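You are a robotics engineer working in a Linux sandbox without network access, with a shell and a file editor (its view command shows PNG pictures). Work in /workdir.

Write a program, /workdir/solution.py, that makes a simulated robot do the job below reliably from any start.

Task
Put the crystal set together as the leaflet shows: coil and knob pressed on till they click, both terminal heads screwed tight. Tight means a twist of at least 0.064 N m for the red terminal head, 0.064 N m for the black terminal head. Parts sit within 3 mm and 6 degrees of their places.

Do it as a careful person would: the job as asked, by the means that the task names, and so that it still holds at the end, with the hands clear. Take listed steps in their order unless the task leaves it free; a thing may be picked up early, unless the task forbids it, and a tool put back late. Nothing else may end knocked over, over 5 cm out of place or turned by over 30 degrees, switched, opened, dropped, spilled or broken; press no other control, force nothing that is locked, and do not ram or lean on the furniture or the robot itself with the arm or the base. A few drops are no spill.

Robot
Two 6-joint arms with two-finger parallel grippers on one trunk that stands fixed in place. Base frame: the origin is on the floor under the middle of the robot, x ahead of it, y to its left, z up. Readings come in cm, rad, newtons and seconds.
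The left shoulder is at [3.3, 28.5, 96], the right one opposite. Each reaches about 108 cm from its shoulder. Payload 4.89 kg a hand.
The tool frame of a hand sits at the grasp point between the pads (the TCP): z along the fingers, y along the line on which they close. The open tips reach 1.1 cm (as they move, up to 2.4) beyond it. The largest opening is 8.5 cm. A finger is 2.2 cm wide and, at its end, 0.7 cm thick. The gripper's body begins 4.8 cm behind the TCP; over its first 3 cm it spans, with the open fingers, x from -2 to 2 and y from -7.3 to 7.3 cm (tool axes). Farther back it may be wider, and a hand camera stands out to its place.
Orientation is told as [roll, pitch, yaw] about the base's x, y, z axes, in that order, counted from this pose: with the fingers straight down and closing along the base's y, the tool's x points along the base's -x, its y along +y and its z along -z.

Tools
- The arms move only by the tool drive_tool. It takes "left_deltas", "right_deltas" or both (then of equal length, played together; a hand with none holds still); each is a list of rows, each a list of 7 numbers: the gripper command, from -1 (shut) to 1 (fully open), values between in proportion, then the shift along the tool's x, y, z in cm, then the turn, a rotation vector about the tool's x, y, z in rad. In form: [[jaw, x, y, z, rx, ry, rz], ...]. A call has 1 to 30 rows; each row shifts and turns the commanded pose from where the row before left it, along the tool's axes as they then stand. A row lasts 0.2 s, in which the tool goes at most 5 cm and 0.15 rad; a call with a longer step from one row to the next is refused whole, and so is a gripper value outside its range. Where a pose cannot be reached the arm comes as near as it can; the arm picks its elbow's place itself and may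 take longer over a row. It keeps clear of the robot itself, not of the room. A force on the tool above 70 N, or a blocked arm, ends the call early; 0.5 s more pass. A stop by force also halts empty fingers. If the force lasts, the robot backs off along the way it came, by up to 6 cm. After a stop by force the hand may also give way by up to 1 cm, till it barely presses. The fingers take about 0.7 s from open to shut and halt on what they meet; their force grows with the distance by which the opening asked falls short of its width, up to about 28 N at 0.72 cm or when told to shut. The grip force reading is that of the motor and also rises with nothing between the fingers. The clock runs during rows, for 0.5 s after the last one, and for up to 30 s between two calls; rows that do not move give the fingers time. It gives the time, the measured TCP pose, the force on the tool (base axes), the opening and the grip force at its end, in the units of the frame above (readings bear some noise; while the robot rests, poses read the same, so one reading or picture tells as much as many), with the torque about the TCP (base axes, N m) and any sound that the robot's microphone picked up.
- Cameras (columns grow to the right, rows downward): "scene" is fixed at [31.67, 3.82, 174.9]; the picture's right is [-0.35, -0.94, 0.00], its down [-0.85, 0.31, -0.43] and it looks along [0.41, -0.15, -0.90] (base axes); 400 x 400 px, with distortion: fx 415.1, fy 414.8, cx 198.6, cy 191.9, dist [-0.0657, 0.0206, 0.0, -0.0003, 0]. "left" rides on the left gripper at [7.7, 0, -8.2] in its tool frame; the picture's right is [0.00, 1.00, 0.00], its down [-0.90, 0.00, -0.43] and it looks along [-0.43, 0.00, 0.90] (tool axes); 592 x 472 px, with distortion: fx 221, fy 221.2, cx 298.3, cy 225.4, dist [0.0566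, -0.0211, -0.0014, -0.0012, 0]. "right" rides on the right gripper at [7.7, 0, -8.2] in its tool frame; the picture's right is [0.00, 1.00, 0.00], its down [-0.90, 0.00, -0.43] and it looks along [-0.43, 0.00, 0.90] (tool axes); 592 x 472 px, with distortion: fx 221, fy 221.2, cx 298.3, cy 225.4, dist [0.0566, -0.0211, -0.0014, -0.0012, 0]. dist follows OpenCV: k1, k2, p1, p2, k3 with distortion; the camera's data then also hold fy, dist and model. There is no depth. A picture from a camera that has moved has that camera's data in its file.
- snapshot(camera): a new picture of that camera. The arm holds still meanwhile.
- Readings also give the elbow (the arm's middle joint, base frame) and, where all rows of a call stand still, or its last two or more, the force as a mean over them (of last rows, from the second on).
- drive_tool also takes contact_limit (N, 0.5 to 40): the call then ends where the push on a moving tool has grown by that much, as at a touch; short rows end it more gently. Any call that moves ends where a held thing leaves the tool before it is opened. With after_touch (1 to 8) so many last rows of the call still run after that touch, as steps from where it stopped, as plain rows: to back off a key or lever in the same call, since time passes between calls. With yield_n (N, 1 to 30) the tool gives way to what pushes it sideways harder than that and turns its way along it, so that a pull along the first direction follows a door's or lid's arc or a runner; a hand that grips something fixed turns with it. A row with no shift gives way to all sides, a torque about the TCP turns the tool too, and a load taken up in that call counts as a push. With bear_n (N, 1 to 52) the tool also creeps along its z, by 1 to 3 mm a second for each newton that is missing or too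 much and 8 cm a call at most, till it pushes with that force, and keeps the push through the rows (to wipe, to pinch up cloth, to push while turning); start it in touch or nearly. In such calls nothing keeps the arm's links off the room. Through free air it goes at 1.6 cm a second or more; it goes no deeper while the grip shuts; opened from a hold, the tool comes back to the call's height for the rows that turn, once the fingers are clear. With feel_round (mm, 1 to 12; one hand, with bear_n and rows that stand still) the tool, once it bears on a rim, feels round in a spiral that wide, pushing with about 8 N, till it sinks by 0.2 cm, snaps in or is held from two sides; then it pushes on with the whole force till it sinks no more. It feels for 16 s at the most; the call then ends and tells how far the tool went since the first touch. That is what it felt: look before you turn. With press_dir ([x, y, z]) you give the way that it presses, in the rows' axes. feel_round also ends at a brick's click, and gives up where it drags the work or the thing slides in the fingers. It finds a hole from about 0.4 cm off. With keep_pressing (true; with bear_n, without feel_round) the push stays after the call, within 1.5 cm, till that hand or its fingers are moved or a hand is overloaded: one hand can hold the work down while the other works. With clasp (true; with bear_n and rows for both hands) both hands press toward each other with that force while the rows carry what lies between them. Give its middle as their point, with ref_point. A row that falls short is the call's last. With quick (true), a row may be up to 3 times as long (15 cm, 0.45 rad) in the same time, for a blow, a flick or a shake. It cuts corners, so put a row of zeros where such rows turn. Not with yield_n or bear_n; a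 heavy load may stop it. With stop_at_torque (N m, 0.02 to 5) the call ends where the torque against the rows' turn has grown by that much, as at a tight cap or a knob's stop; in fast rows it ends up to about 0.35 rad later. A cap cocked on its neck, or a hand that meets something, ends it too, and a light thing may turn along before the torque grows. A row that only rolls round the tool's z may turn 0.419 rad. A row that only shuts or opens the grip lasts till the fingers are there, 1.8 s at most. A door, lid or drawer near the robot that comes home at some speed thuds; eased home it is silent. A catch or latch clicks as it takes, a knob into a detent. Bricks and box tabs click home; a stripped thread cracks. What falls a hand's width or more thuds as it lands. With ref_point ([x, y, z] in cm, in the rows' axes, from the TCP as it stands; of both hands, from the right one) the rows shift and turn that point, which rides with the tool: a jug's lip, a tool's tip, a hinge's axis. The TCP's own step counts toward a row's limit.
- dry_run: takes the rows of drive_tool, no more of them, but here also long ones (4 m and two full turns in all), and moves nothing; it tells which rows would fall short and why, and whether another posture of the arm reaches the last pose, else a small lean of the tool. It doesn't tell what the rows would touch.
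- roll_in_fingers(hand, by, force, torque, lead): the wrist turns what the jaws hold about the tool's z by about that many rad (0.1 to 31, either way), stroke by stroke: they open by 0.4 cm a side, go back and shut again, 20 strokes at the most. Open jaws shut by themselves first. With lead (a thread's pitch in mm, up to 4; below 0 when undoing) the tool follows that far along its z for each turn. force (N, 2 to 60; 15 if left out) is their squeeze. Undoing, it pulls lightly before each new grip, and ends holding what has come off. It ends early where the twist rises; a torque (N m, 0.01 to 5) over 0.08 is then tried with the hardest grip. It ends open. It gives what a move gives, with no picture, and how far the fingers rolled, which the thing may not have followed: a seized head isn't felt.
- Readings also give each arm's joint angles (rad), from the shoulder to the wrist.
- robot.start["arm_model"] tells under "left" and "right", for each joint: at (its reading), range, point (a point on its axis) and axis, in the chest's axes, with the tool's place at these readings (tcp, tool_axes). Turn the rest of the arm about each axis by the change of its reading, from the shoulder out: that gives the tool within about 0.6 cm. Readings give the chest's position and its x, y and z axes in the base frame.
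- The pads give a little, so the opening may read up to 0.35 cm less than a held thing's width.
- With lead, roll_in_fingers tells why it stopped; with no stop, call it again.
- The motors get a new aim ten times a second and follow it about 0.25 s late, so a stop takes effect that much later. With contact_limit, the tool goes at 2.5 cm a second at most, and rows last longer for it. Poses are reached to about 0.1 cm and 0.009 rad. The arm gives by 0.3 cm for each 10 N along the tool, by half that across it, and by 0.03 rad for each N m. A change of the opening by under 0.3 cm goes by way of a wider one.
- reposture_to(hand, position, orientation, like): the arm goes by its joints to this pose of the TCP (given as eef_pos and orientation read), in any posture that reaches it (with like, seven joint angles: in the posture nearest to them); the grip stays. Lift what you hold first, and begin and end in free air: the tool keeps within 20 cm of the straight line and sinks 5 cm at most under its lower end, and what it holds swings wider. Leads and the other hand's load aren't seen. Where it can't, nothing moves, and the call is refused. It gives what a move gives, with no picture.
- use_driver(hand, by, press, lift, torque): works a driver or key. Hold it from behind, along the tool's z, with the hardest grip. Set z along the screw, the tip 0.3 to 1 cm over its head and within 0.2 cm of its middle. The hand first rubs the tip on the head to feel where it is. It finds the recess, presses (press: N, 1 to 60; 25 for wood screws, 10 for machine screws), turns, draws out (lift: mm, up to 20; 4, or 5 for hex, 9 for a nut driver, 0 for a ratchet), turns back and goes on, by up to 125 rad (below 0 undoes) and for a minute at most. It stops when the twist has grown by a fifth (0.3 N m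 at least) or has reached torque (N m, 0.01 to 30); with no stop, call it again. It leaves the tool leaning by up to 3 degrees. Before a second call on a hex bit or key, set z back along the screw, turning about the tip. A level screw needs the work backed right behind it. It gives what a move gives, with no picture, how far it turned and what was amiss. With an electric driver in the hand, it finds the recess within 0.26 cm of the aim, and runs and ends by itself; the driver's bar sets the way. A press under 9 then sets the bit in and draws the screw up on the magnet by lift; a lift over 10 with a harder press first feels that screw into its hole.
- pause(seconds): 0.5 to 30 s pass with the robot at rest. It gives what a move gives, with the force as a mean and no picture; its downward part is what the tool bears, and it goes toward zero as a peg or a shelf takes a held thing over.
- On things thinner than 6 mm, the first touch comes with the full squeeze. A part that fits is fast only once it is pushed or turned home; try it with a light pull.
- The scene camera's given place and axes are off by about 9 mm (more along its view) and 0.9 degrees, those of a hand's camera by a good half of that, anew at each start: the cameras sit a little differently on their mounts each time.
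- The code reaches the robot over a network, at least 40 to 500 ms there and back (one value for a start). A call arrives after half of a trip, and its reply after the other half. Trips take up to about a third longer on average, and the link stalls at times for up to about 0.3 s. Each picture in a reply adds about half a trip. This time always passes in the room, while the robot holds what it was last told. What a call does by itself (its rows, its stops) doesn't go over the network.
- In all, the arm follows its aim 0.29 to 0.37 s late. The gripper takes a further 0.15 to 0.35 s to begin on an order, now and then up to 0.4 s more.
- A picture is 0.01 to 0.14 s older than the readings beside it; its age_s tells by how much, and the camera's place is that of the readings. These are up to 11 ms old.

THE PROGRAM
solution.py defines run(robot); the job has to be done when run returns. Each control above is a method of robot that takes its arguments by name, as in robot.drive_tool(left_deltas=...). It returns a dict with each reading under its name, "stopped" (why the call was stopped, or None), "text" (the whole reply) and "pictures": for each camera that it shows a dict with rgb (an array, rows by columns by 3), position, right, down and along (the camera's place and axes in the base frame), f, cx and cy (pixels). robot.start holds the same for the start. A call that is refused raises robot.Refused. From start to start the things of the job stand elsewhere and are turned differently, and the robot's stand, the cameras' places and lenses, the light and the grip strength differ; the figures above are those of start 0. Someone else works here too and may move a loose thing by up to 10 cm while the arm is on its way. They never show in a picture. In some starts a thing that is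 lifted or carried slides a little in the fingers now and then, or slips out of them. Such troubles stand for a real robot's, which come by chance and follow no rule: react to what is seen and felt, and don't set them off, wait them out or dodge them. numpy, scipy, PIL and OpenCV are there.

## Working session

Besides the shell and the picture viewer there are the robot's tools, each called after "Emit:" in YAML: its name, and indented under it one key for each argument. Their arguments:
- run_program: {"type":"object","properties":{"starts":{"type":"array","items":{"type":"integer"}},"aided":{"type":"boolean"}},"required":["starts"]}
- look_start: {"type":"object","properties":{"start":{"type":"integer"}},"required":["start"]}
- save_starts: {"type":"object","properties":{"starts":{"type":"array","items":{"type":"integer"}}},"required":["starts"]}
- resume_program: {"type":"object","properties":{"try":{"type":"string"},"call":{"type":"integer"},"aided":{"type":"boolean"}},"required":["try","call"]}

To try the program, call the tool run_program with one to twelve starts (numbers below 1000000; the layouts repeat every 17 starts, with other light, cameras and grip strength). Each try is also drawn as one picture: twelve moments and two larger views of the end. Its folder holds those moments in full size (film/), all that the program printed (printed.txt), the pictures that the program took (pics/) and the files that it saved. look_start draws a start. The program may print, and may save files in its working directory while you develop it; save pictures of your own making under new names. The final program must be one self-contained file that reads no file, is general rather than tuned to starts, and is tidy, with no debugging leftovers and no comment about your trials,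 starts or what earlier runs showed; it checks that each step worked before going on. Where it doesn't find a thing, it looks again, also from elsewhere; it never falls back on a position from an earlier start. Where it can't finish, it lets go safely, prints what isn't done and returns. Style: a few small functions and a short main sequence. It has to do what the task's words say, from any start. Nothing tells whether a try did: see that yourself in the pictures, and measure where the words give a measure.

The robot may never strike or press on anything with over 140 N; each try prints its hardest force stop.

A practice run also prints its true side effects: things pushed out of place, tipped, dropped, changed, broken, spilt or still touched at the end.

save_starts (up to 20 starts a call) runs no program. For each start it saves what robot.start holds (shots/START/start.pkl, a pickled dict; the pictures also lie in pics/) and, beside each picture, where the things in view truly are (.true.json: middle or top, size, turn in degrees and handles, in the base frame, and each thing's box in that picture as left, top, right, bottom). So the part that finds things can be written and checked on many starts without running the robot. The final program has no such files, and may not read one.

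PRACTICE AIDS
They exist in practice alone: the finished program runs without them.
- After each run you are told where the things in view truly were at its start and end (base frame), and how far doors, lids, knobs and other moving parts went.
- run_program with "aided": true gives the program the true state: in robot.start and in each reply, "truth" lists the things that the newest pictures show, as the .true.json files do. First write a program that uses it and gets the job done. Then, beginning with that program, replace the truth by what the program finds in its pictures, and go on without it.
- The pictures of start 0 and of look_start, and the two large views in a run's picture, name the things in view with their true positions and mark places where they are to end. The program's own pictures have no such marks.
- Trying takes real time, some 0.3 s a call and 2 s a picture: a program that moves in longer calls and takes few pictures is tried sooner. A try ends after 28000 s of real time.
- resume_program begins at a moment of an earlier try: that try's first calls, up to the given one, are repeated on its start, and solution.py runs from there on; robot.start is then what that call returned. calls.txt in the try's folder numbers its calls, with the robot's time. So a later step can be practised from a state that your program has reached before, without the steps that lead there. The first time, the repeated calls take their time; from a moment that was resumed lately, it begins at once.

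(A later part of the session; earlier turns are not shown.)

```bash
cd /workdir/my && cat motion.py cam.py edges.py kit.py
```

```text
"""Puts the crystal set together in the leaflet's order. Lengths are in cm, angles in rad."""
import copy
import math
import re
from collections import namedtuple
from contextlib import suppress
from dataclasses import dataclass
from functools import lru_cache
from itertools import product
from operator import itemgetter

import cv2
import numpy as np
from scipy import ndimage
from scipy.spatial.transform import Rotation

UP = np.array([0.0, 0.0, 1.0])
FINGERS_DOWN = np.diag([-1.0, 1.0, -1.0])


class Trouble(Exception):
    """A step did not work out."""


# ---------------------------------------------------------------- poses

def turn(axis, angle):
    """Rotation matrix about the x, y or z axis."""
    c, s = math.cos(angle), math.sin(angle)
    return np.array({"x": [[1, 0, 0], [0, c, -s], [0, s, c]], "y": [[c, 0, s], [0, 1, 0], [-s, 0, c]],
                     "z": [[c, -s, 0], [s, c, 0], [0, 0, 1]]}[axis], float)


def spin(vector):
    return Rotation.from_rotvec(vector).as_matrix()


def unit(v):
    return v / np.maximum(np.linalg.norm(v, axis=-1, keepdims=True), 1e-9)


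def wrap(angle):
    return (angle + np.pi) % (2 * np.pi) - np.pi


def tool_axes(yaw, lean=0.0, roll=0.0):
    """Tool orientation; a positive lean points the fingers along the yaw and lowers the camera."""
    return turn("z", yaw) @ turn("y", -lean) @ turn("x", roll) @ FINGERS_DOWN


def tool_angles(R):
    """Yaw, lean and roll of a tool orientation."""
    M = R @ FINGERS_DOWN
    return np.array([math.atan2(M[1, 0], M[0, 0]), math.asin(np.clip(M[2, 0], -1, 1)), math.atan2(M[2, 1], M[2, 2])])


class Pose:
    """A rigid frame: origin p and axes R (columns)."""

    def __init__(self, p, R=np.eye(3)):
        self.p, self.R = np.array(p, float), R

    def __matmul__(self, other):
        return Pose(self.p + self.R @ other.p, self.R @ other.R)

    def inverse(self):
        return Pose(-self.R.T @ self.p, self.R.T)

    def apply(self, points):
        return np.asarray(points, float) @ self.R.T + self.p

    def shifted(self, by):
        return Pose(self.p + by, self.R)

    def turned(self, angle):
        """The pose turned about its own z axis."""
        return Pose(self.p, self.R @ turn("z", angle))

    def step_to(self, other):
        """Shift and rotation vector to another pose, in this pose's axes."""
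        return np.r_[self.R.T @ (other.p - self.p), Rotation.from_matrix(self.R.T @ other.R).as_rotvec()]

    def stepped(self, step):
        return self @ Pose(step[:3], spin(step[3:]))

    @property
    def tilt(self):
        return math.acos(np.clip(self.R[2, 2], -1, 1))

    @property
    def yaw(self):
        return math.atan2(self.R[1, 0], self.R[0, 0])


# ---------------------------------------------------------------- the arms

SHOULDER = {"left": np.array([6.0, 42.0, 96.0]), "right": np.array([6.0, -42.0, 96.0])}
ARM_OFFSET = {"left": 13.4, "right": -13.4}
TOOL_LENGTH, WRIST_LINK, LONGEST_ARM, SHORTEST_ARM, WRIST_RANGE = 24.2, 10.0, 81.0, 24.0, 2.9
FULL_GAP = 8.5


Posture = namedtuple("Posture", "length wrist_angle sideways housings")


def posture(side, tool):
    """How the arm stands for a tool pose: stretch, angle of the last joint, sideways lean and the wrist's housings."""
    x, y, z = tool.R.T
    wrist = tool.p - TOOL_LENGTH * z - SHOULDER[side]
    heading = math.atan2(wrist[1], wrist[0]) + math.asin(ARM_OFFSET[side] / max(math.hypot(*wrist[:2]), 14.0))
    normal = np.array([-math.sin(heading), math.cos(heading), 0.0])
    link = np.array([-z[2] * normal[1], z[2] * normal[0], z[0] * normal[1] - z[1] * normal[0]])
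    link /= math.sqrt(link @ link) + 1e-9
    arm = wrist + ARM_OFFSET[side] * normal - WRIST_LINK * link
    housings = SHOULDER[side] + np.array([wrist, wrist - WRIST_LINK * link, arm])
    return Posture(math.sqrt(arm @ arm), math.atan2(-link @ y, -link @ x), abs(z @ normal), housings)


def reaches(side, tool):
    arm = posture(side, tool)
    return SHORTEST_ARM < arm.length < LONGEST_ARM and abs(arm.wrist_angle) < WRIST_RANGE and arm.sideways < 0.85


def within_reach(side, tool):
    """The same pose, drawn toward the shoulder or away from it as far as the arm's length asks."""
    inward = unit((SHOULDER[side] - tool.p) * [1, 1, 0])
    for _ in range(4):
        length = posture(side, tool).length
        excess = length - np.clip(length, SHORTEST_ARM, LONGEST_ARM)
        if abs(excess) < 0.1:
            break
        tool = tool.shifted(inward * excess)
    return tool


def line(start, end, step=4.5):
    """Evenly spaced poses that lead straight from start to end."""
    move = start.step_to(end)
    count = max(1, math.ceil(np.linalg.norm(move[:3]) / step), math.ceil(np.linalg.norm(move[3:]) / 0.14))
    return [start.stepped(move * (i + 1) / count) for i in range(count)]


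def sweep(side, start, end, step=4.0):
    """Like line, but the wrist turns the way round that its joint allows and all stays within reach."""
    first = tool_angles(start.R)
    change = tool_angles(end.R) - first
    wrist_turn = posture(side, end).wrist_angle - posture(side, start).wrist_angle
    change[0] = wrist_turn + wrap(change[0] - wrist_turn)
    count = max(1, math.ceil(np.linalg.norm(end.p - start.p) / step), math.ceil(np.linalg.norm(change) / 0.13))
    shares = np.arange(1, count + 1) / count
    poses = [within_reach(side, Pose(start.p + (end.p - start.p) * s, tool_axes(*(first + change * s)))) for s in shares]
    return [pose for a, b in zip([start] + poses, poses) for pose in line(a, b, step + 0.5)]


class Arm:
    """One arm with its gripper. It keeps track of the commanded pose, from which all rows count."""

    def __init__(self, robot, side):
        self.robot, self.side, self.reply = robot, side, robot.start
        self.aim, self.gap_asked, self.agreeing, self.clicks = self.tool, FULL_GAP, 1, 0

    def read(self, name):
        return self.reply[f"{self.side}_{name}"]

    @property
    def tool(self):
        roll, pitch, yaw = self.read("orientation")
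        return Pose(self.read("eef_pos"), tool_axes(yaw, -pitch, roll))

    @property
    def gap(self):
        return self.read("finger_gap")

    def drive(self, poses, gap=None, touching=False, **options):
        """Plays one row for each pose. Returns whether the robot stopped early."""
        self.gap_asked = self.gap_asked if gap is None else gap
        jaw = float(np.clip(2 * self.gap_asked / FULL_GAP - 1, -1, 1))
        steps = [a.step_to(b) for a, b in zip([self.aim] + poses, poses)]
        rows = [[jaw] + [round(float(v), 5) + 0.0 for v in step] for step in steps]
        for first in range(0, len(rows), 30):
            self.reply = self.robot.drive_tool(**{f"{self.side}_deltas": rows[first:first + 30]}, **options)
            self.clicks += len(re.findall("snap|click", " ".join(re.findall("heard:.*", self.reply["text"]))))
            if self.reply["stopped"]:
                break
        self.aim = poses[-1]
        if self.reply["stopped"] or "bear_n" in options:
            self.aim, self.agreeing = self.tool, 0
        elif not touching:
            miss = self.aim.step_to(self.tool)
            self.agreeing = 1 if np.linalg.norm(miss[:3]) > 0.15 else min(self.agreeing + 1, 3)
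            self.aim = self.tool if np.linalg.norm(miss[3:]) > 0.015 else self.aim.stepped(miss * [1, 1, 1, 0, 0, 0] / self.agreeing)
        return bool(self.reply["stopped"])

    def go(self, goal, step=4.5, still=0, **options):
        return self.drive(line(self.aim, goal, step) + [goal] * still, **options)

    def set_gap(self, gap):
        self.drive([self.aim], gap=gap, touching=True)

    def rise(self, height):
        self.go(within_reach(self.side, self.aim.shifted(UP * height)), step=1.0)

    def press(self, force, rows=8, **options):
        self.drive([self.aim] * rows, bear_n=force, press_dir=(self.aim.R.T @ -UP).tolist(), **options)

    def twist(self, point):
        """The torque on the hand about the vertical through a point, in N m."""
        return self.read("wrist_torque")[2] + np.cross(self.tool.p - point, self.read("force"))[2] / 100


# ---------------------------------------------------------------- pictures

HAND_CAMERA = Pose([7.7, 0.0, -8.2], turn("y", -0.444) @ turn("z", np.pi / 2))


def tip_length(gap):
    """How far the finger tips reach beyond the TCP."""
    return math.sqrt(5.7 ** 2 - (gap / 2 - 0.6) ** 2) - 3.27


class View:
    """A picture with its camera. All views of a camera share one correction of how it is mounted."""

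    def __init__(self, picture, mount, gap=None):
        self.image = cv2.GaussianBlur(picture["rgb"].astype(np.float32), (0, 0), 0.5)
        axes = np.array([picture["right"], picture["down"], picture["along"]]).T
        self.given = Pose(picture["position"], Rotation.from_matrix(axes).as_matrix())
        self.focus = np.array([picture["f"], picture.get("fy", picture["f"])])
        self.middle = np.array([picture["cx"], picture["cy"]])
        self.distortion = picture.get("dist", np.zeros(5))
        self.mount, self.gap = mount, gap

    @property
    def camera(self):
        return self.given.stepped(self.mount)

    @property
    def tool(self):
        return self.given @ HAND_CAMERA.inverse()

    def within(self, frame):
        """The same view, for points that are told in another frame."""
        view = copy.copy(self)
        view.given = frame.inverse() @ self.given
        return view

    def project(self, points):
        """Pixels of points in the base frame; those far outside the view get pixels outside the picture."""
        q = self.camera.inverse().apply(points)
        x, y = np.moveaxis(np.clip(q[..., :2] / np.maximum(q[..., 2:], 1e-3), -1.5, 1.5), -1, 0)
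        k1, k2, p1, p2, k3 = self.distortion
        r2 = x * x + y * y
        gain = np.where(q[..., 2] > 0, 1 + r2 * (k1 + r2 * (k2 + r2 * k3)), 1e3)
        bent = [x * gain + 2 * p1 * x * y + p2 * (r2 + 2 * x * x), y * gain + p1 * (r2 + 2 * y * y) + 2 * p2 * x * y]
        return np.stack(bent, -1) * self.focus + self.middle

    def shows(self, pixels):
        """Which pixels lie in the picture and not on the hand's own fingers."""
        column, row = pixels[..., 0], pixels[..., 1]
        height, width = self.image.shape[:2]
        inside = (column > 2) & (column < width - 3) & (row > 2) & (row < height - 3)
        if self.gap is None:
            return inside
        tip, half = tip_length(self.gap), self.gap / 2
        corners = [[1.1, -half, tip], [1.1, half, tip], [-1.1, -half, tip], [-1.1, half, tip]]
        near_left, near_right, far_left, far_right = self.project(self.tool.apply(corners))
        between = (column > far_left[0] + 3) & (column < far_right[0] - 3) & (row < 390)
        return inside & (between | (row < min(near_left[1], near_right[1]) - 4))

    def colours(self, pixels):
        flat = pixels.reshape(-1, pixels.shape[-2], 2).astype(np.float32)
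        return cv2.remap(self.image, flat, None, cv2.INTER_LINEAR).reshape(*pixels.shape[:-1], 3)


def grid(xs, ys, z):
    x, y = np.meshgrid(xs, ys)
    return np.stack([x, y, np.full_like(x, z, float)], -1)


def hsv(colours):
    """Hue in degrees, saturation and value from 0 to 1."""
    flat = (np.asarray(colours, np.float32) / 255).reshape(1, -1, 3)
    return np.moveaxis(cv2.cvtColor(flat, cv2.COLOR_RGB2HSV).reshape(np.shape(colours)), -1, 0)


def tint(hue_from, hue_to, saturations=(0, 1), values=(0, 1)):
    """A test for colours within these ranges of hue, saturation and value."""
    def test(colours):
        hue, saturation, value = hsv(colours)
        return (((hue - hue_from) % 360 <= hue_to - hue_from) & (saturation >= saturations[0])
                & (saturation <= saturations[1]) & (value >= values[0]) & (value <= values[1]))
    return test


def mean_over(views, points, measure):
    """The mean of measure(colours) at each point, over the views that show it."""
    total, count = 0.0, 0.0
    for view in views:
        pixels = view.project(points)
        seen = view.shows(pixels)
        total, count = total + seen * measure(view.colours(pixels)), count + seen
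    return total / np.maximum(count, 1)


# ---------------------------------------------------------------- fitting shapes to pictures

def ring(radius, z, x=0.0, y=0.0):
    """Points on a level circle, each followed by the circle's direction there."""
    angle = np.linspace(0, 2 * np.pi, int(np.clip(radius * 24, 10, 48)), endpoint=False)
    c, s = np.cos(angle), np.sin(angle)
    return np.c_[x + radius * c, y + radius * s, z + 0 * c, -s, c, 0 * c]


def segment(start, end):
    start, end = np.array(start, float), np.array(end, float)
    count = int(np.clip(np.linalg.norm(end - start) * 4, 1, 24))
    shares = 0.04 + 0.92 * (np.arange(count)[:, None] + 0.5) / count
    return np.c_[start + shares * (end - start), np.tile(unit(end - start), (count, 1))]


def rectangle(half_x, half_y, z, x=0.0, y=0.0):
    corners = [(x + i * half_x, y + j * half_y, z) for i, j in ((-1, -1), (1, -1), (1, 1), (-1, 1))]
    return np.vstack([segment(a, b) for a, b in zip(corners, corners[1:] + corners[:1])])


class Shape:
    """A solid of revolution, given as (radius, height) corners of its side, and further edges on it."""

    def __init__(self, side=(), marks=(), glass=False, frame=Pose([0, 0, 0])):
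        self.side, self.glass, self.frame = np.reshape(side, (-1, 2)), glass, frame
        rims = [ring(radius, z) for radius, z in self.side if radius > 0.2]
        self.sharp = np.vstack(rims + list(marks))

    def placed(self, pose):
        shape = copy.copy(self)
        shape.frame = pose @ self.frame
        return shape

    def hides(self, points, eye):
        """Which points have the solid between them and the eye."""
        if self.glass or not len(self.side):
            return np.zeros(len(points), bool)
        points, eye = self.frame.inverse().apply(points), self.frame.inverse().apply(eye)
        rays = points[:, None] + unit(eye - points)[:, None] * np.geomspace(0.12, 12, 28)[:, None]
        radius = np.interp(rays[..., 2], self.side[:, 1], self.side[:, 0], left=0, right=0)
        return (np.hypot(rays[..., 0], rays[..., 1]) < radius - 0.004).any(1)

    def edges(self, eye):
        """The edges and outlines that show from the eye."""
        edges = [self.sharp]
        x, y, _ = self.frame.inverse().apply(eye)
        for (r0, z0), (r1, z1) in zip(self.side, self.side[1:]):
            if r0 == r1 and 0.2 < r0 < 0.5 * math.hypot(x, y):
                for angle in math.atan2(y, x) + np.array([-1, 1]) * math.acos(r0 / math.hypot(x, y)):
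                    spot = r0 * math.cos(angle), r0 * math.sin(angle)
                    edges.append(segment((*spot, z0), (*spot, z1)))
        edges = np.vstack(edges)
        points, directions = self.frame.apply(edges[:, :3]), edges[:, 3:] @ self.frame.R.T
        seen = ~self.hides(points, eye)
        return points[seen], directions[seen]


def match_edges(view, shape, pose, window, cover=()):
    """Looks across each visible edge of the shape for the likeliest edge in the picture, up to window pixels away."""
    eye = view.camera.p
    points, directions = shape.edges(pose.inverse().apply(eye))
    points, directions = pose.apply(points), directions @ pose.R.T
    seen = view.shows(view.project(points))
    for other, place in cover:
        seen &= ~other.hides(place.inverse().apply(points), place.inverse().apply(eye))
    points, directions = points[seen], directions[seen]
    if not len(points):
        return points, points, np.zeros(0), np.zeros(0)
    pixels, ahead, *nudged = view.project(points + 0.01 * np.array([0 * points, directions, *(0 * points + np.eye(3)[:, None])]))
    along = unit(ahead - pixels)
    across = along[:, ::-1] * [1, -1]
    steps = np.arange(-window - 1, window + 1.01, 0.5)
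    samples = pixels[:, None] + steps[:, None] * across[:, None]
    before, after = view.colours(samples - 0.6 * along[:, None]), view.colours(samples + 0.6 * along[:, None])
    profile = np.log(before + after + 60)
    slope = np.linalg.norm(profile[:, 2:] - profile[:, :-2], axis=2)
    sideways = np.linalg.norm(np.log((after + 30) / (before + 30)), axis=2)[:, 2:-2] / 1.2
    left, here, right = slope[:, :-2], slope[:, 1:-1], slope[:, 2:]
    strengths = (here - sideways).clip(0) * (here >= left) * (here >= right)
    offsets = steps[2:-2] + 0.25 * (left - right) / np.minimum(left - 2 * here + right, -1e-6)
    best = np.arange(len(points)), np.argmax(np.sqrt(strengths) * np.exp(-(steps[2:-2] / window) ** 2), 1)
    gradients = 100 * ((np.array(nudged) - pixels) * across).sum(2).T
    return points, gradients, offsets[best].clip(-window, window), strengths[best]


def fit(shape, pose, views, freedom, windows, cover=(), mount_freedom=0.0):
    """Moves the pose until the shape's edges lie on those in the views.

    freedom tells how far it may be expected to shift along and turn about x, y and z of the base frame,
    mount_freedom the same for the mount of the one camera that took the views.
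    """
    scale = np.r_[freedom, mount_freedom * np.array([1, 1, 1, 0.02, 0.02, 0.02])]
    moved = np.zeros(12)
    for window in windows:
        rows, misses, weights = [], [], []
        for view in views:
            points, gradients, offsets, strengths = match_edges(view, shape, pose, window, cover)
            camera = view.camera
            rows.append(np.c_[gradients, np.cross(points - pose.p, gradients),
                              -gradients @ view.given.R, -np.cross(points - camera.p, gradients) @ camera.R] * scale)
            misses.append(offsets)
            weights.append(strengths ** 2 / (strengths ** 2 + 0.04 ** 2))
        rows, misses, weights = np.vstack(rows), np.concatenate(misses), np.concatenate(weights)
        step = np.zeros(12)
        for _ in range(4):
            trust = weights / (1 + ((misses - rows @ step) / (0.25 * window)) ** 2) / window ** 2
            step = np.linalg.solve(rows.T * trust @ rows + np.eye(12), rows.T @ (trust * misses) - moved)
        moved += step
        step *= scale
        pose = Pose(pose.p + step[:3], spin(step[3:6]) @ pose.R)
        views[0].mount += step[6:]
    return pose


def support(shape, pose, views, cover=()):
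    """How well the views bear out the shape's edges, from 0 to 1."""
    _, _, offsets, strengths = map(np.concatenate, zip(*(match_edges(view, shape, pose, 1.5, cover) for view in views)))
    borne = strengths ** 2 / (strengths ** 2 + 0.03 ** 2) * np.exp(-(offsets / 0.9) ** 2)
    return borne.sum() / max(len(borne), 25)


# ---------------------------------------------------------------- the kit

TABLE_Z, BOARD_Z, PANEL_Z = 74.0, 75.1, 79.6
BOARD_HALF, BASE_HALF = np.array([28.0, 16.5]), np.array([9.5, 6.8])
SEAT, RED_POST, BLACK_POST, SHAFT, SOCKET = (-5.2, 1.8), (-6.8, -4.4), (6.8, -4.4), (0.8, -2.8), (3.78, 3.8)
BOARD = Shape(marks=[rectangle(*BOARD_HALF, BOARD_Z)])
BASE = Shape(marks=[
    rectangle(*BASE_HALF, 79.15), rectangle(8.9, 6.2, PANEL_Z), rectangle(1.77, 0.98, 81.4, *SOCKET),
    ring(1.9, 79.9, *SEAT), ring(1.14, 80.6, *SEAT), ring(0.82, 80.6, *SEAT),
    ring(1.1, 80.0, *RED_POST), ring(1.1, 80.0, *BLACK_POST), ring(0.62, 80.27, *SHAFT),
    ring(0.23, 81.4, SOCKET[0] - 0.95, SOCKET[1]), ring(0.23, 81.4, SOCKET[0] + 0.95, SOCKET[1])])


@dataclass(eq=False)
class Part:
    """A loose part. Its frame has its origin at the foot and z pointing to the top."""
    name: str
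    shape: Shape
    height: float
    rim: tuple              # radius and height of the circle by which it is sought
    colour: object          # test for its colour inside that circle
    width: float            # between the fingers
    band: tuple             # the heights between which it may be held
    home: tuple             # its foot's place on the base when it is put on
    depth: float            # how far it slides into its seat
    click_force: float = 0  # the push that makes it click
    holder: tuple = ()      # its foot's place on the board, if it needs a holder to stand


HEAD_SHAPE = Shape([(0.92, 0), (0.92, 1.42), (0.72, 1.63)], [ring(0.3, 0)])
PLUG_EDGES = [rectangle(1.55, 0.67, z, y=-3.6)[::2] for z in (-0.74, 0.74)]
COIL_SHAPE = Shape([(2.98, -0.68), (2.98, 0.68)], [ring(1.68, -0.68), ring(1.68, 0.68), *PLUG_EDGES],
                   frame=Pose([0, 0, 5.82], turn("x", np.pi / 2)))
CAP_SHAPE = Shape([(0.05, 0), (0.05, 1.1), (1.2, 1.1), (1.2, 1.8), (1.6, 1.8), (1.6, 2.55), (0.65, 2.7), (0.65, 4.15)])
RED_HEAD = Part("red terminal head", HEAD_SHAPE, 1.6, (0.9, 1.4), tint(-20, 18, (0.25, 1)),
                1.87, (0, 1.42), (*RED_POST, 80.9), 0.6)
BLACK_HEAD = Part("black terminal head", HEAD_SHAPE, 1.6, (0.9, 1.4), tint(0, 360, (0, 0.4), (0, 0.45)),
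                  1.87, (0, 1.42), (*BLACK_POST, 80.9), 0.6)
KNOB = Part("knob", Shape([(2.6, 0), (2.6, 0.15), (1.5, 0.47), (1.5, 1.9)]), 2.0, (2.6, 0.15),
            tint(25, 80, (0.03, 0.6), (0.3, 1)), 3.0, (0.47, 1.9), (*SHAFT, 80.3), 1.0, click_force=14)
CUP = Part("crystal cup", Shape([(0.68, 0), (0.68, 2.0), (0.39, 2.05), (0.1, 2.35)]), 2.35, (0.68, 2.0),
           tint(0, 360, (0, 0.35)), 1.4, (0, 2.0), (*SEAT, 79.7), 0.9)
TUBE = Part("glass tube", Shape([(1.55, 0), (1.55, 4.03)], [ring(1.3, 4.03)], glass=True), 4.0, (1.55, 4.03),
            tint(20, 230, (0, 0.7), (0.15, 1)), 3.09, (0, 4.0), (*SEAT, 79.9), 0.7)
CAP = Part("whisker cap", CAP_SHAPE, 4.2, (1.6, 2.5), tint(20, 60, (0.4, 1)),
           1.3, (2.7, 4.15), (*SEAT, 82.1), 0.7, holder=(-17.5, 4.1, 75.9))
COIL = Part("coil", COIL_SHAPE, 8.8, (2.98, 0.0), tint(85, 140, (0.35, 1)),
            1.37, (7.5, 8.8), (*SOCKET, 79.9), 1.5, click_force=22, holder=(17.5, 5.15, 75.4))
HEADS = (RED_HEAD, BLACK_HEAD)
LEAFLET_ORDER = (RED_HEAD, BLACK_HEAD, KNOB, CUP, TUBE, CAP, COIL)
THREAD_LENGTH, THREAD_TURN, RING_WIDTH = 0.5, 42.0, 5.97
```

```bash
cd /workdir/my && cat find.py room.py
```

```text
# ---------------------------------------------------------------- finding things

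SLIDING = np.array([1.0, 1.0, 0.0, 0.0, 0.0, 0.1])
LOOSE = np.array([0.5, 0.5, 0.3, 0.3, 0.3, 0.3])
CELL = 0.15


def best_overlay(evidence, points, template, yaws):
    """The most evidence that a template (a function of its own x and y) gathers, and its frame there."""
    reach = np.arange(-35, 36) * np.linalg.norm(points[0, 1] - points[0, 0])
    options = []
    for yaw in yaws:
        local = grid(reach, reach, 0) @ turn("z", yaw)
        kernel = template(local[..., 0], local[..., 1]).astype(np.float32)
        match = cv2.filter2D(evidence.astype(np.float32), -1, kernel, borderType=cv2.BORDER_CONSTANT)
        options.append((match.max(), Pose(points.reshape(-1, 3)[match.argmax()] * [1, 1, 0], turn("z", yaw))))
    return max(options, key=itemgetter(0))


def find_board(views):
    """The teal board's frame, with y pointing away from the robot; None if too little of it shows."""
    points = grid(np.arange(10.0, 130.0), np.arange(-90.0, 90.0), BOARD_Z)
    teal = mean_over(views, points, tint(135, 192, (0.25, 1), (0.12, 1))) > 0.25
    area, board = best_overlay(teal, points, lambda x, y: (abs(x) < BOARD_HALF[0]) & (abs(y) < BOARD_HALF[1]),
                               np.arange(0, np.pi, 0.035))
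    if area < 0.45 * 4 * BOARD_HALF.prod():
        return None
    return board if board.R[:, 1] @ board.p > 0 else board.turned(np.pi)


def base_template(x, y):
    """Where the base shows wood, brass or red (above 0), and where not."""
    rim = np.maximum(abs(x) - BASE_HALF[0], abs(y) - BASE_HALF[1]) + 0.2
    spots = (np.hypot(x - SEAT[0], y - SEAT[1]) < 2) | (np.hypot(x - RED_POST[0], y - RED_POST[1]) < 1.3)
    return np.where((abs(rim) < 0.6) | spots, 1.0, -0.3 * (rim < 2))


def find_base(views, board):
    """A rough frame for the base; None if it does not show."""
    points = grid(np.arange(-42, 42, 0.4), np.arange(-42, 42, 0.4), PANEL_Z) + board.p
    warm = (beyond(board, BOARD_HALF, points) < 4) * mean_over(views, points, tint(-20, 60, (0.4, 1), (0.15, 1)))
    score, base = best_overlay(warm, points, base_template, np.arange(0, 2 * np.pi, 0.06))
    return base if score > 40 else None


def fit_base(rough, views, cover, mount_freedom):
    """The base's pose and the mount of the views' camera that agree best with them, and how well."""
    mount, options = views[0].mount.copy(), []
    for shift, turned in product(around(1.0), (0.0, -0.08, 0.08)):
        guess = rough.shifted(shift).turned(turned)
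        base = fit(BASE, guess, views, SLIDING, (14, 10, 8, 6, 4, 3, 2, 1.5, 1.5), cover, mount_freedom)
        options.append((support(BASE, base, views, cover), base, views[0].mount.copy()))
        views[0].mount[:] = mount
    return max(options, key=itemgetter(0))


def around(distance):
    return distance * np.array([[0, 0, 0], [1, 0, 0], [0, 1, 0], [-1, 0, 0], [0, -1, 0]])


def beyond(frame, half, points):
    """How far points lie outside a rectangle, seen from above."""
    return (abs(frame.inverse().apply(points)[..., :2]) - half).max(-1)


def roundness(picture, radius):
    """For each cell of a picture from above: how much of a circle round it is an edge."""
    picture = np.log(picture + 30)
    dx, dy = (cv2.Sobel(picture, cv2.CV_32F, *order) / 8 for order in ((1, 0), (0, 1)))
    xx, xy, yy = (dx * dx).sum(2), (dx * dy).sum(2), (dy * dy).sum(2)
    total = 0.0
    for angle in np.arange(8) * np.pi / 8:
        energy = ((xx - yy) * math.cos(2 * angle) + 2 * xy * math.sin(2 * angle)).clip(0)
        edge = cv2.dilate(energy / (energy + 0.04 ** 2), np.ones((2, 2)))
        shift = np.round(radius / CELL * np.array([math.sin(angle), math.cos(angle)])).astype(int)
        total = total + np.roll(edge, shift, (0, 1)) + np.roll(edge, -shift, (0, 1))
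    return total / 16


def likely_spots(part, views, board, base):
    """The places on and round the board that look most like the part, best first, each with its likeness."""
    points = board.apply(grid(np.arange(-33, 33, CELL), np.arange(-25, 21, CELL), 0))
    on_base, on_board = beyond(base, BASE_HALF, points) < 0, beyond(board, BOARD_HALF, points) < 0
    radius, height = part.rim[0], part.rim[1] + part.shape.frame.p[2]

    def likeness(picture):
        share = cv2.blur(part.colour(picture).astype(np.float32), (int(1.4 * radius / CELL),) * 2)
        return 2 * share if part is COIL else share * roundness(picture, radius)

    on_top = part.holder[2] if part.holder else BOARD_Z
    floors = ((on_top, on_board & ~on_base), (TABLE_Z, ~on_board & ~on_base), (PANEL_Z, 0.5 * on_base))
    heat = sum(region * mean_over(views, points + UP * (floor + height), likeness) for floor, region in floors)
    heat = cv2.GaussianBlur(heat, (0, 0), 1)
    peaks = np.flatnonzero(heat == ndimage.maximum_filter(heat, 15))
    peaks = peaks[np.argsort(-heat.flat[peaks])][:12]
    return list(zip(points.reshape(-1, 3)[peaks], heat.flat[peaks]))


def body(part):
    """Points on the outside of a part, in its own frame."""
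    return np.vstack([part.shape.frame.apply(part.shape.sharp[:, :3]), [0, 0, 0]])


def middle(part, pose):
    return pose.apply([0, 0, part.shape.frame.p[2] or part.height / 2])


def resting(part, spot, floor, R=np.eye(3)):
    """The part with these axes, its middle over the spot and its lowest point on the floor."""
    pose = Pose([0, 0, 0], R)
    return Pose([*(spot - middle(part, pose))[:2], floor - pose.apply(body(part))[:, 2].min()], R)


def colour_share(part, pose, views):
    radius, height = part.rim
    return mean_over(views, (pose @ part.shape.frame).apply(ring(0.75 * radius, 0.9 * height)[:, :3]), part.colour).mean()


def shows_bore(pose, views):
    """Whether the upper face of a standing terminal head has the dark bore in its middle."""
    brightness = [mean_over(views, pose.apply(ring(radius, 1.6)[:, :3]), lambda colours: colours.max(-1)).mean()
                  for radius in (0.1, 0.55)]
    return brightness[0] < 0.72 * brightness[1]


def best_fit(part, guesses, views, freedom, cover):
    """Fits each guessed pose, then the best ones more finely, then poses next to the very best."""
    def ranked(poses, windows):
        fits = [fit(part.shape, pose, views, freedom, windows, cover) for pose in poses]
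        return sorted(((support(part.shape, pose, views, cover), pose) for pose in fits), key=itemgetter(0), reverse=True)

    fine = (3, 2, 2, 1.5, 1.5)
    _, best = ranked([pose for _, pose in ranked(guesses, (7, 5, 3))[:4]], fine)[0]
    return ranked([best.shifted(shift) for shift in around(0.4)], (4, *fine))[0]


def standing_pose(part, footings, views, cover):
    """Score and pose of the part if it stands upright, or upside down, near one of these frames."""
    score, pose = best_fit(part, footings, views, SLIDING, cover)
    if part in HEADS and shows_bore(pose, views):
        return best_fit(part, [resting(part, pose.p, pose.p[2], turn("x", np.pi))], views, SLIDING, cover)
    return score, pose


def fallen_pose(part, spot, floors, views, cover, last=()):
    """Score and pose of the part if it leans or lies near the spot, or near the last pose known."""
    yaws = np.arange(0, 2 * np.pi, np.pi / (12 if part is COIL else 6))
    guesses = [pose for pose in last if abs(pose.tilt - np.pi / 2) < 0.01] or [
        resting(part, spot, floor, turn("z", yaw) @ turn("x", tilt))
        for floor, tilt, yaw in product(floors, (0.3, 0.75, 1.2, np.pi / 2), yaws)]
    score, pose = best_fit(part, guesses, views, LOOSE, cover)
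    if part is COIL:
        return score, pose
    level = turn("z", math.atan2(pose.R[0, 2], -pose.R[1, 2]))
    if abs(pose.tilt - np.pi / 2) > 0.2 or part is CAP:
        return score, Pose(pose.p, level @ turn("x", pose.tilt))
    lying = [resting(part, middle(part, pose), floor, level @ turn("x", np.pi / 2)) for floor in floors]
    return score, min(lying, key=lambda one: abs(one.p[2] - pose.p[2]))


def nearest_views(views, point, count=4):
    """The views that show the point, or else those nearest to it."""
    return sorted(views, key=lambda view: (not view.shows(view.project(point)), np.linalg.norm(view.camera.p - point)))[:count]


# ---------------------------------------------------------------- keeping clear

Block = namedtuple("Block", "x y yaw half_x half_y top radius")


def block(frame, x, y, half_x, half_y, top, radius=0.0):
    """An upright box with rounded corners that reaches down to the floor."""
    return Block(*frame.apply([x, y, 0])[:2], frame.yaw, half_x, half_y, top, radius)


def surroundings(board):
    """Table, board and holders, and room left for whatever stands behind the board and at its ends."""
    blocks = [block(board, 0, 0, 90, 90, TABLE_Z), block(board, 0, 0, *BOARD_HALF, BOARD_Z),
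              block(board, *CAP.holder[:2], 0, 0, 77.7, 1.9), block(board, *COIL.holder[:2], 3.0, 1.3, 77.0)]
    blocks += [block(board, 0, y + 30, 90, 30, top) for y, top in ((18.5, 80), (22, 87), (26, 94), (30, 101))]
    return blocks + [block(board, x, 10, 30, 33, top) for x, top in ((-59.7, 79.5), (-66, 90), (59.2, 79))]


def base_blocks(base):
    studs = ((SEAT, 79.9, 1.9), (SEAT, 80.6, 1.15), (SHAFT, 81.3, 0.6), (RED_POST, 80.0, 1.1), (RED_POST, 81.5, 0.3),
             (BLACK_POST, 80.0, 1.1), (BLACK_POST, 81.5, 0.3))
    return [block(base, 0, 0, *BASE_HALF, PANEL_Z), block(base, *SOCKET, 1.8, 1.0, 81.4),
            *(block(base, *spot, 0, 0, top, radius) for spot, top, radius in studs)]


def part_block(part, pose):
    frame = Pose(middle(part, pose) * [1, 1, 0], turn("z", pose.yaw))
    half_x, half_y, top = abs((frame.inverse() @ pose).apply(body(part))).max(0)
    radius = min(half_x, half_y) if pose.tilt < 0.1 else 0.0
    return block(frame, 0, 0, half_x - radius, half_y - radius, top, radius)


def distances(points, blocks):
    """Distance of each point (rows) from each block (columns)."""
    x, y, yaw, half_x, half_y, top, radius = np.transpose(blocks)
    dx, dy, dz = points[:, :1] - x, points[:, 1:2] - y, points[:, 2:] - top
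    u = abs(dx * np.cos(yaw) + dy * np.sin(yaw)) - half_x
    v = abs(dy * np.cos(yaw) - dx * np.sin(yaw)) - half_y
    beside = np.hypot(u.clip(0), v.clip(0)) + np.maximum(u, v).clip(None, 0) - radius
    return np.hypot(beside.clip(0), dz.clip(0)) + np.maximum(beside, dz).clip(None, 0)


@lru_cache
def hand_shape(gap):
    """Points on the gripper and its camera in tool axes, each with the room that it must keep."""
    tip, half = tip_length(gap), gap / 2
    finger = [(half + y, tip - z) for y, z in ((0, 0), (0.7, 0), (1.35, 0.7), (0, 2), (1.35, 2))]
    links = [(half + 1.4, tip - 3.8), *np.linspace((half + 3.3, tip - 4.2), (7.4, -6.5), 4)]
    palm = [(0, -4.8), (1.5, -4.8), (3, -4.8), (4.5, -4.8), (7.4, -7.8), (7.4, -9)]
    points = [(x * width, y, z, room) for x in (-1, 0, 1)
              for outline, width, room in ((finger, 1.1, 0.05), (links, 1.6, 0.5), (palm, 2.0, 0.6)) for y, z in outline]
    points += [(x, y, z, 0.8) for y in (0, 2) for x, z in ((6.7, -8.9), (8.6, -8.1), (10.2, -10.8), (-3.2, -8), (-5.6, -8))]
    points += [(0, 0, z, 4.7) for z in (-12, -16, -20)]
    return np.unique(np.vstack([points, np.multiply(points, [1, -1, 1, 1])]), axis=0)


def clearances(side, tool, gap, blocks, load=()):
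    """The room that hand, wrist and load (points in tool axes) have to spare at each block."""
    shape = hand_shape(gap)
    points = np.vstack([tool.apply(np.vstack([shape[:, :3], *load])), posture(side, tool).housings])
    margins = np.r_[shape[:, 3], np.zeros(len(load)), 7, 7, 7]
    return (distances(points, blocks) - margins[:, None]).min(0)


def route(side, start, goal, gap, blocks, load=()):
    """Poses that lead up, across and down, no higher than needed."""
    for level in np.arange(min(start.p[2], goal.p[2], 111), 112, 1.5):
        ends = [within_reach(side, pose.shifted(UP * max(level - pose.p[2], 0))) for pose in (start, goal)]
        across = sweep(side, *ends, step=1.5)
        if all(clearances(side, pose, gap, blocks, load).min() > 1.5 for pose in [ends[0]] + across):
            break
    legs = zip([start] + ends, ends + [goal])
    return [pose for a, b in legs if np.abs(a.step_to(b)).max() > 1e-4 for pose in sweep(side, a, b)] + [goal]


def hidden(target, tool, blocks):
    """Whether something stands between the hand's camera and the target."""
    sight = target + np.arange(3.0, 14)[:, None] * unit(tool.apply(HAND_CAMERA.p) - target)
    return distances(sight, blocks).min() < 1.2


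def viewpoint(side, target, yaw, slant, distance, gap, blocks):
    """A tool pose from which the hand's camera sees the target, from near that yaw, lean and distance."""
    options = []
    for turned, lean in product(np.arange(-3, 3.1, 0.3), np.arange(-0.45, 0.65, 0.15)):
        R = tool_axes(yaw + turned, lean)
        wanted = Pose(target - R @ (HAND_CAMERA.p + distance * unit(np.array([-0.3, 0, 1]))), R)
        tool = within_reach(side, wanted)
        if abs(posture(side, tool).wrist_angle) < WRIST_RANGE and clearances(side, tool, gap, blocks).min() > 1.5:
            cost = abs(turned) + 1.5 * abs(lean - slant) + 0.2 * np.linalg.norm(tool.p - wanted.p)
            options.append((cost + 1.5 * hidden(target, tool, blocks), tool))
    if not options:
        raise Trouble("there is no room to look")
    return min(options, key=itemgetter(0))[1]
```

```bash
cd /workdir/my && cat plan.py cell.py
```

```text
# ---------------------------------------------------------------- choosing grips

HOVER, OPENING, SLOW_TURN = 3.2, 1.2, 0.7
LEANS = (0.0, 0.2, 0.4, 0.55, 0.7, -0.2, -0.4, -0.6, -0.8, -0.95)
TURNS = np.arange(24) * np.pi / 12

Grip = namedtuple("Grip", "cost tool width")
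Move = namedtuple("Move", "cost side grip turned goal")


def grip_at(cost, height, R, width, beyond_axis=0.0, across=0.0):
    """A grip, in the part's frame, whose finger tips end that far beyond a point of the part's axis."""
    return Grip(cost, Pose(UP * height - R @ [across, 0, tip_length(width) - beyond_axis], R), width)


def round_grips(part):
    """Grips on a round part; the longer the line along which the pads touch it, the better."""
    low, high = part.band
    for lean, across, lift in product(LEANS, (0.55, 0.0, -0.4), (0.2, 0.5, 1.1, 1.5)):
        slant = abs(math.sin(lean))
        height = low + lift + (1.1 - across) * slant
        touch = min(high - height, (1.1 + across) / max(slant, 0.3))
        if touch > 0.35 and (lean or not across):
            yield grip_at(3 / touch, height, tool_axes(0, lean), part.width, across=across * np.sign(lean))


def coil_grips():
    """Grips on the two faces of the coil's top or across its ring; one that lies flat is taken with the pads' corners."""
    centre = COIL_SHAPE.frame.p[2]
    for lean in LEANS:
        yield grip_at(0.0, 8.15, tool_axes(0, lean), COIL.width, beyond_axis=2.0)
        for roll, deep in product((0.0, 0.25, -0.25, 0.5, -0.5), (1.2, 0.0)):
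            yield grip_at(4.0 - 3 * deep, centre, tool_axes(np.pi / 2, lean, roll), RING_WIDTH, beyond_axis=deep)
        corner = (0.45 * math.cos(lean) - 1.1) * np.sign(lean)
        yield grip_at(6.0, centre, tool_axes(np.pi / 2, lean), RING_WIDTH, 0.45 * abs(math.sin(lean)), corner)


def grips(part):
    """Grips from the side of the part's top, the best first."""
    return sorted(coil_grips() if part is COIL else round_grips(part), key=itemgetter(0))


def laying_grips(part):
    """Grips from the side or from the foot, with which a part can only be laid down."""
    if part is COIL:
        return [grip_at(2.0, COIL_SHAPE.frame.p[2], tool_axes(np.pi / 2, np.pi / 2), RING_WIDTH, beyond_axis=0.45)]
    flip = Pose(UP * part.height, turn("x", np.pi))
    crosswise = [grip_at(2.0, np.mean(part.band), tool_axes(0, lean), part.width, beyond_axis=0.3 * part.width)
                 for lean in (np.pi / 2, 1.2, -1.2, 1.9)]
    return crosswise + [grip._replace(tool=flip @ grip.tool) for grip in grips(part)]


def turns(part):
    """The turns about its axis that leave a part as it is."""
    return (0.0, np.pi) if part is COIL else TURNS


def effort(side, tool, width, blocks):
    """How awkward it is to come down to this tool pose and work the fingers there; infinite if it cannot be done."""
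    if not reaches(side, tool.shifted(UP * HOVER)):
        return np.inf
    arm, room = posture(side, tool), clearances(side, tool, width + OPENING, blocks)
    if room.min() < 0 or clearances(side, tool, width, blocks).min() < 0:
        return np.inf
    strain = 3 * (1 + tool.R[2, 2]) + 0.1 * abs(arm.wrist_angle) + 0.3 * max(arm.length - 77, 0)
    return strain + np.exp(-room / 0.5).sum() + 1.5 * hidden(tool.apply(2 * UP), tool.shifted(UP * HOVER), blocks)


def best_move(part, source, goals, ways, hands, blocks):
    """The easiest move to one of the goals with one of the ways to grip, or None. hands gives the cost of each."""
    best = Move(np.inf, None, None, None, None)
    for grip, side in product(ways if goals else (), hands):
        cost = grip.cost + hands[side]
        if cost < best.cost:
            taking, turned = min((effort(side, source.turned(t) @ grip.tool, grip.width, blocks), t) for t in turns(part))
            if cost + taking < best.cost:
                putting, goal = best_goal(side, grip, goals, blocks)
                best = min(best, Move(cost + taking + putting, side, grip, turned, goal), key=itemgetter(0))
    return best if best.side else None


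def best_goal(side, grip, goals, blocks):
    return min(((effort(side, goal @ grip.tool, grip.width, blocks), goal) for goal in goals), key=itemgetter(0))


def free_spots(part, near, board, blocks):
    """Three free spots of the board that both hands reach well."""
    spots = board.apply(grid(np.arange(-22, 23, 4.0), np.arange(-11.5, 10, 3.5), BOARD_Z).reshape(-1, 3))
    room = distances(spots, [one for one in blocks if one.top > BOARD_Z]).min(1) - part.rim[0]
    stretch = np.max([np.linalg.norm(spots - shoulder, axis=1) for shoulder in SHOULDER.values()], 0)
    merit = np.minimum(room, 6) - 0.15 * stretch.clip(88) - 0.05 * np.linalg.norm(spots - near, axis=1)
    return spots[np.argsort(-merit)[:3]]


def standing_goals(part, spots):
    return [resting(part, spot, BOARD_Z, turn("z", yaw)) for spot, yaw in product(spots, TURNS)]


def lying_goals(part, spots, blocks):
    """Lying poses from which a hand can take the part by its top, to stand it up."""
    low_grips = [grip for grip in grips(part) if grip.tool.tilt < np.pi - 0.6]
    flat = turn("x" if part is COIL else "y", np.pi / 2)
    poses = [resting(part, spot, BOARD_Z, turn("z", yaw) @ flat) for spot, yaw in product(spots, TURNS)]
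    poses = [pose for pose in poses if any(effort(side, pose.turned(t) @ grip.tool, grip.width, blocks) < 6
                                           for grip, side, t in product(low_grips, SHOULDER, (0, np.pi)))]
    return poses + [pose.turned(np.pi) for pose in poses]


def best_strokes(head, pose, hands, blocks):
    """The hand, grip and range of angles with which a terminal head is turned in the longest strokes."""
    options = []
    angles = np.arange(0, 4 * np.pi, np.pi / 24)
    for side, lean in product(hands, LEANS[:5]):
        grip = next(grip for grip in grips(head) if np.allclose(grip.tool.R, tool_axes(0, lean)))
        tools = [pose.turned(angle) @ grip.tool for angle in angles[:48]]
        free = [reaches(side, tool) and clearances(side, tool, grip.width + OPENING, blocks).min() > 0.4 for tool in tools]
        for run_of_angles, in ndimage.find_objects(ndimage.label(free * 2)[0]):
            low, high = angles[run_of_angles][[0, -1]]
            if high - low > SLOW_TURN:
                options.append(((high - low - 0.3) * (1 - 0.2 * hands[side] - 0.5 * lean), side, grip, low, high))
    if not options:
        raise Trouble(f"no hand can turn the {head.name}")
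    return max(options, key=itemgetter(0))[1:]


# ---------------------------------------------------------------- the robot at the table

class Cell:
    """The robot and what it knows of the things on the table. One arm works, the other stays parked."""

    def __init__(self, robot):
        self.robot = robot
        self.arms = {side: Arm(robot, side) for side in SHOULDER}
        self.arm = self.arms["right"]
        self.mounts = {camera: np.zeros(6) for camera in ("scene", *SHOULDER)}
        self.calibrated = set()
        self.board = self.base = None
        self.loose = {}      # the last known pose of each part that is not yet in its place
        self.fitted = []     # the parts seen in their places
        self.fast = set()    # those that have clicked or are screwed tight
        self.misses = []     # parts and the spots where they were sought in vain
        self.surveys = 0
        self.held = self.grip = None
        self.sitting = None  # the held part's pose in tool axes, as the camera showed it

    def home(self, part, screwed=False):
        screwed = part in HEADS and (screwed or part in self.fast)
        return self.base @ Pose(part.home - UP * THREAD_LENGTH * screwed)

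    def places(self, but=None):
        places = {**self.loose, **{part: self.home(part) for part in self.fitted}}
        return {part: pose for part, pose in places.items() if part not in (but, self.held)}

    def blocks(self, but=None):
        """What is in the hand's way; until the things are found, all the room that they may take."""
        if self.board is None:
            return [block(Pose([0, 0, 0]), 120, 0, 50, 99, 95.0)]
        if not self.loose and not self.fitted:
            return surroundings(self.board) + [block(self.board, 0, 0, *BOARD_HALF, 82.0), part_block(COIL, self.board @ Pose(COIL.holder))]
        parts = [part_block(part, pose) for part, pose in self.places(but).items()]
        return surroundings(self.board) + base_blocks(self.base) + parts

    def cover(self, but=None):
        """The shapes that may hide something from the camera."""
        held = [(self.held.shape, self.held_pose)] if self.held else []
        return [(part.shape, pose) for part, pose in self.places(but).items()] + held

    @property
    def held_pose(self):
        return self.arm.tool @ self.grip.tool.inverse()

    @property
    def hands(self):
        """What it costs to use each hand."""
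        return {side: 0.0 if side == self.arm.side else 1.0 for side in SHOULDER}

    def heading(self, point):
        x, y, _ = point - SHOULDER[self.arm.side]
        return math.atan2(y, x)

    def travel(self, goal, gap=None):
        """Takes the hand to the goal, high enough to pass over loose parts wherever they are."""
        arm = self.arm
        load = self.grip.tool.inverse().apply(body(self.held)) if self.held else ()
        blocks = self.blocks() + [block(Pose([0, 0, 0]), 0, 0, 199, 199, BOARD_Z + TUBE.height)]
        poses = route(arm.side, arm.aim, goal, gap or arm.gap_asked, blocks, load)
        if arm.drive(poses, gap) or np.linalg.norm(arm.tool.p - goal.p) > 1.5:
            raise Trouble(f"the arm stopped on its way ({arm.reply['stopped']})")

    def park(self):
        self.travel(Pose([35, math.copysign(52, SHOULDER[self.arm.side][1]), 112], tool_axes(0)))

    def snapshot(self):
        side = self.arm.side
        return View(self.robot.snapshot(camera=side)["pictures"][side], self.mounts[side], self.arm.gap)

    def look(self, target, yaw, distance, but=None, slant=0.0):
        self.travel(viewpoint(self.arm.side, target, yaw, slant, distance, self.arm.gap_asked, self.blocks(but)))
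        return self.snapshot()


# ---------------------------------------------------------------- looking

SURVEY = ((18, -11, 0.0), (0, -11, 0.0), (-18, -11, 0.0), (-18, 8, -0.8), (0, 8, 0.0), (18, 8, 0.8))
SEARCH_ORDER = (RED_HEAD, COIL, CAP, KNOB, BLACK_HEAD, CUP, TUBE)
BASE_SEEN, PART_SURE, PART_SEEN = 0.45, 0.55, 0.42


def get_bearings(cell):
    """Finds the board and parks both arms. If the board does not show at first, it looks again with the arms away."""
    views = [View(picture, cell.mounts[camera], None if camera == "scene" else FULL_GAP)
             for camera, picture in cell.robot.start["pictures"].items()]
    for side in SHOULDER:
        cell.arm = cell.arms[side]
        cell.park()
    views.append(View(cell.robot.snapshot(camera="scene")["pictures"]["scene"], cell.mounts["scene"]))
    cell.board = find_board(views)
    for y in (-35, 0, 25):
        if cell.board is None:
            cell.travel(Pose([60, y, 115], tool_axes(0, 0.5)))
            views.append(cell.snapshot())
            cell.board = find_board(views)
    if cell.board is None:
        raise Trouble("the board is not to be seen")


def sight_base(cell, far_views=()):
    """Three close views fix the base's pose and, the first time, how this hand's camera is mounted."""
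    centre, side = cell.base.p + UP * PANEL_Z, cell.arm.side
    views = [cell.look(centre, cell.heading(centre) + turned, far) for turned, far in ((1.4, 19), (0, 25), (-1.4, 19))]
    score, base, mount = fit_base(cell.base, [*views, *far_views], cell.cover(), float(side not in cell.calibrated))
    if score < BASE_SEEN:
        raise Trouble("the base is not where it was")
    cell.base, cell.mounts[side][:] = base, mount
    cell.calibrated.add(side)
    return views


def refit_base(cell, views):
    """Corrects the base's pose from close views."""
    base = fit(BASE, cell.base, views, SLIDING / 3, (6, 4, 3, 2, 1.5, 1.5), cell.cover())
    if support(BASE, base, views, cell.cover()) < BASE_SEEN - 0.1:
        raise Trouble("the base is not where it was")
    cell.base = base


def use_hand(cell, side):
    if side != cell.arm.side:
        cell.park()
        cell.arm = cell.arms[side]
    if side not in cell.calibrated:
        sight_base(cell)


def floors(cell, spot):
    """The heights on which a thing may rest near this spot."""
    on_base, on_board = beyond(cell.base, BASE_HALF, spot), beyond(cell.board, BOARD_HALF, spot)
    levels = ((PANEL_Z, on_base < 0.5), (BOARD_Z, on_base > -0.5 and on_board < 1), (TABLE_Z, on_board > -1))
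    return [height for height, possible in levels if possible]


def footings(cell, part, spot):
    """The frames near this spot in which the part may stand: its place, its holder and the floors."""
    seats = [cell.home(part), cell.home(part, screwed=True)] + ([cell.board @ Pose(part.holder)] if part.holder else [])
    return [seat for seat in seats if np.linalg.norm((seat.p - spot)[:2]) < 3] + [
        Pose([*spot[:2], floor], cell.board.R) for floor in floors(cell, spot)]


def survey(cell):
    """Looks over the whole board, each time from other sides, and finds the base and the loose parts."""
    yaw = cell.board.yaw + np.pi / 2 + (0.0, -0.7, 0.7)[cell.surveys % 3]
    cell.surveys += 1
    views = [cell.look(cell.board.apply([x, y, BOARD_Z]), yaw + turned, 26) for x, y, turned in SURVEY]
    base = find_base(views, cell.board)
    if base is None:
        raise Trouble("the base is not to be seen")
    cell.base = base
    sight_base(cell, nearest_views(views, base.p + UP * PANEL_Z, 2))
    cell.board = fit(BOARD, find_board(views) or cell.board, views, SLIDING, (6, 4, 3, 2))
    cell.loose = {part: pose for part, pose in cell.loose.items() if still_there(cell, part, pose, views)}
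    for part in SEARCH_ORDER:
        if part not in cell.places():
            cell.loose[part] = likeliest_pose(cell, part, views)


def still_there(cell, part, pose, views):
    views, cover = nearest_views(views, pose.p), cell.cover(part)
    pose = fit(part.shape, pose, views, SLIDING / 3, (3, 2, 1.5), cover)
    return support(part.shape, pose, views, cover) > PART_SEEN and colour_share(part, pose, views) > 0.4


def likeliest_pose(cell, part, views):
    """Where the part most likely is, of the spots that no other part takes; fallen, if it plainly stands on none."""
    taken = [part_block(other, pose) for other, pose in cell.places().items()]
    spots = []
    for spot, likeness in likely_spots(part, views, cell.board, cell.base):
        misses = sum(other is part and np.linalg.norm((spot - missed)[:2]) < 1.5 for other, missed in cell.misses)
        if not taken or distances(spot[None], taken).min() > 0.5:
            spots.append((likeness - 0.3 * misses, spot, nearest_views(views, spot + UP * BOARD_Z)))
    spots, cover = sorted(spots, key=itemgetter(0), reverse=True)[:5], cell.cover()
    if not spots:
        raise Trouble(f"the {part.name} is not to be seen")
    options = [(likeness, *standing_pose(part, footings(cell, part, spot), near, cover)) for likeness, spot, near in spots]
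    if max(score for _, score, _ in options) < PART_SEEN:
        options += [(likeness, *fallen_pose(part, spot, floors(cell, spot), near, cover)) for likeness, spot, near in spots]
    return max(options, key=lambda option: option[0] + 2 * option[1])[2]


def at_home(cell, part, pose):
    """Whether this pose is the part's place. Parts whose fit is heard or felt need only be seen near it."""
    x, y, z = middle(part, pose) - middle(part, cell.home(part))
    off = math.hypot(x, y, max(z, 0))
    return off < 0.9 and pose.tilt < 0.2 if part in cell.fast or part.click_force else off < 0.3 and pose.tilt < 0.1


def examine(cell, part):
    """Looks closely at a part from two sides, or from five if it does not plainly stand upright."""
    spot = middle(part, cell.loose[part])
    heading = cell.heading(spot)
    views = [cell.look(spot, heading + turned, 19, part) for turned in (-0.7, 0.8)]
    if beyond(cell.base, BASE_HALF, spot) < 0:
        refit_base(cell, views)
    frames, cover = footings(cell, part, spot), cell.cover(part)
    score, pose = standing_pose(part, frames, views, cover)
    if score < (PART_SEEN if at_home(cell, part, pose) else PART_SURE):
        views += [cell.look(spot, heading + turned, 20, part, slant=0.45) for turned in (2.2, 0.0, -2.2)]
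        fallen_score, fallen = fallen_pose(part, spot, floors(cell, spot), views, cover, [cell.loose[part]])
        score, pose = standing_pose(part, frames, views, cover)
        if fallen_score > score + 0.05:
            score, pose = fallen_score, fallen
    if score + 0.08 * at_home(cell, part, pose) < PART_SEEN or colour_share(part, pose, views) < 0.4:
        cell.misses.append((part, spot))
        raise Trouble(f"the {part.name} is not where it was expected")
    cell.loose[part] = pose
```

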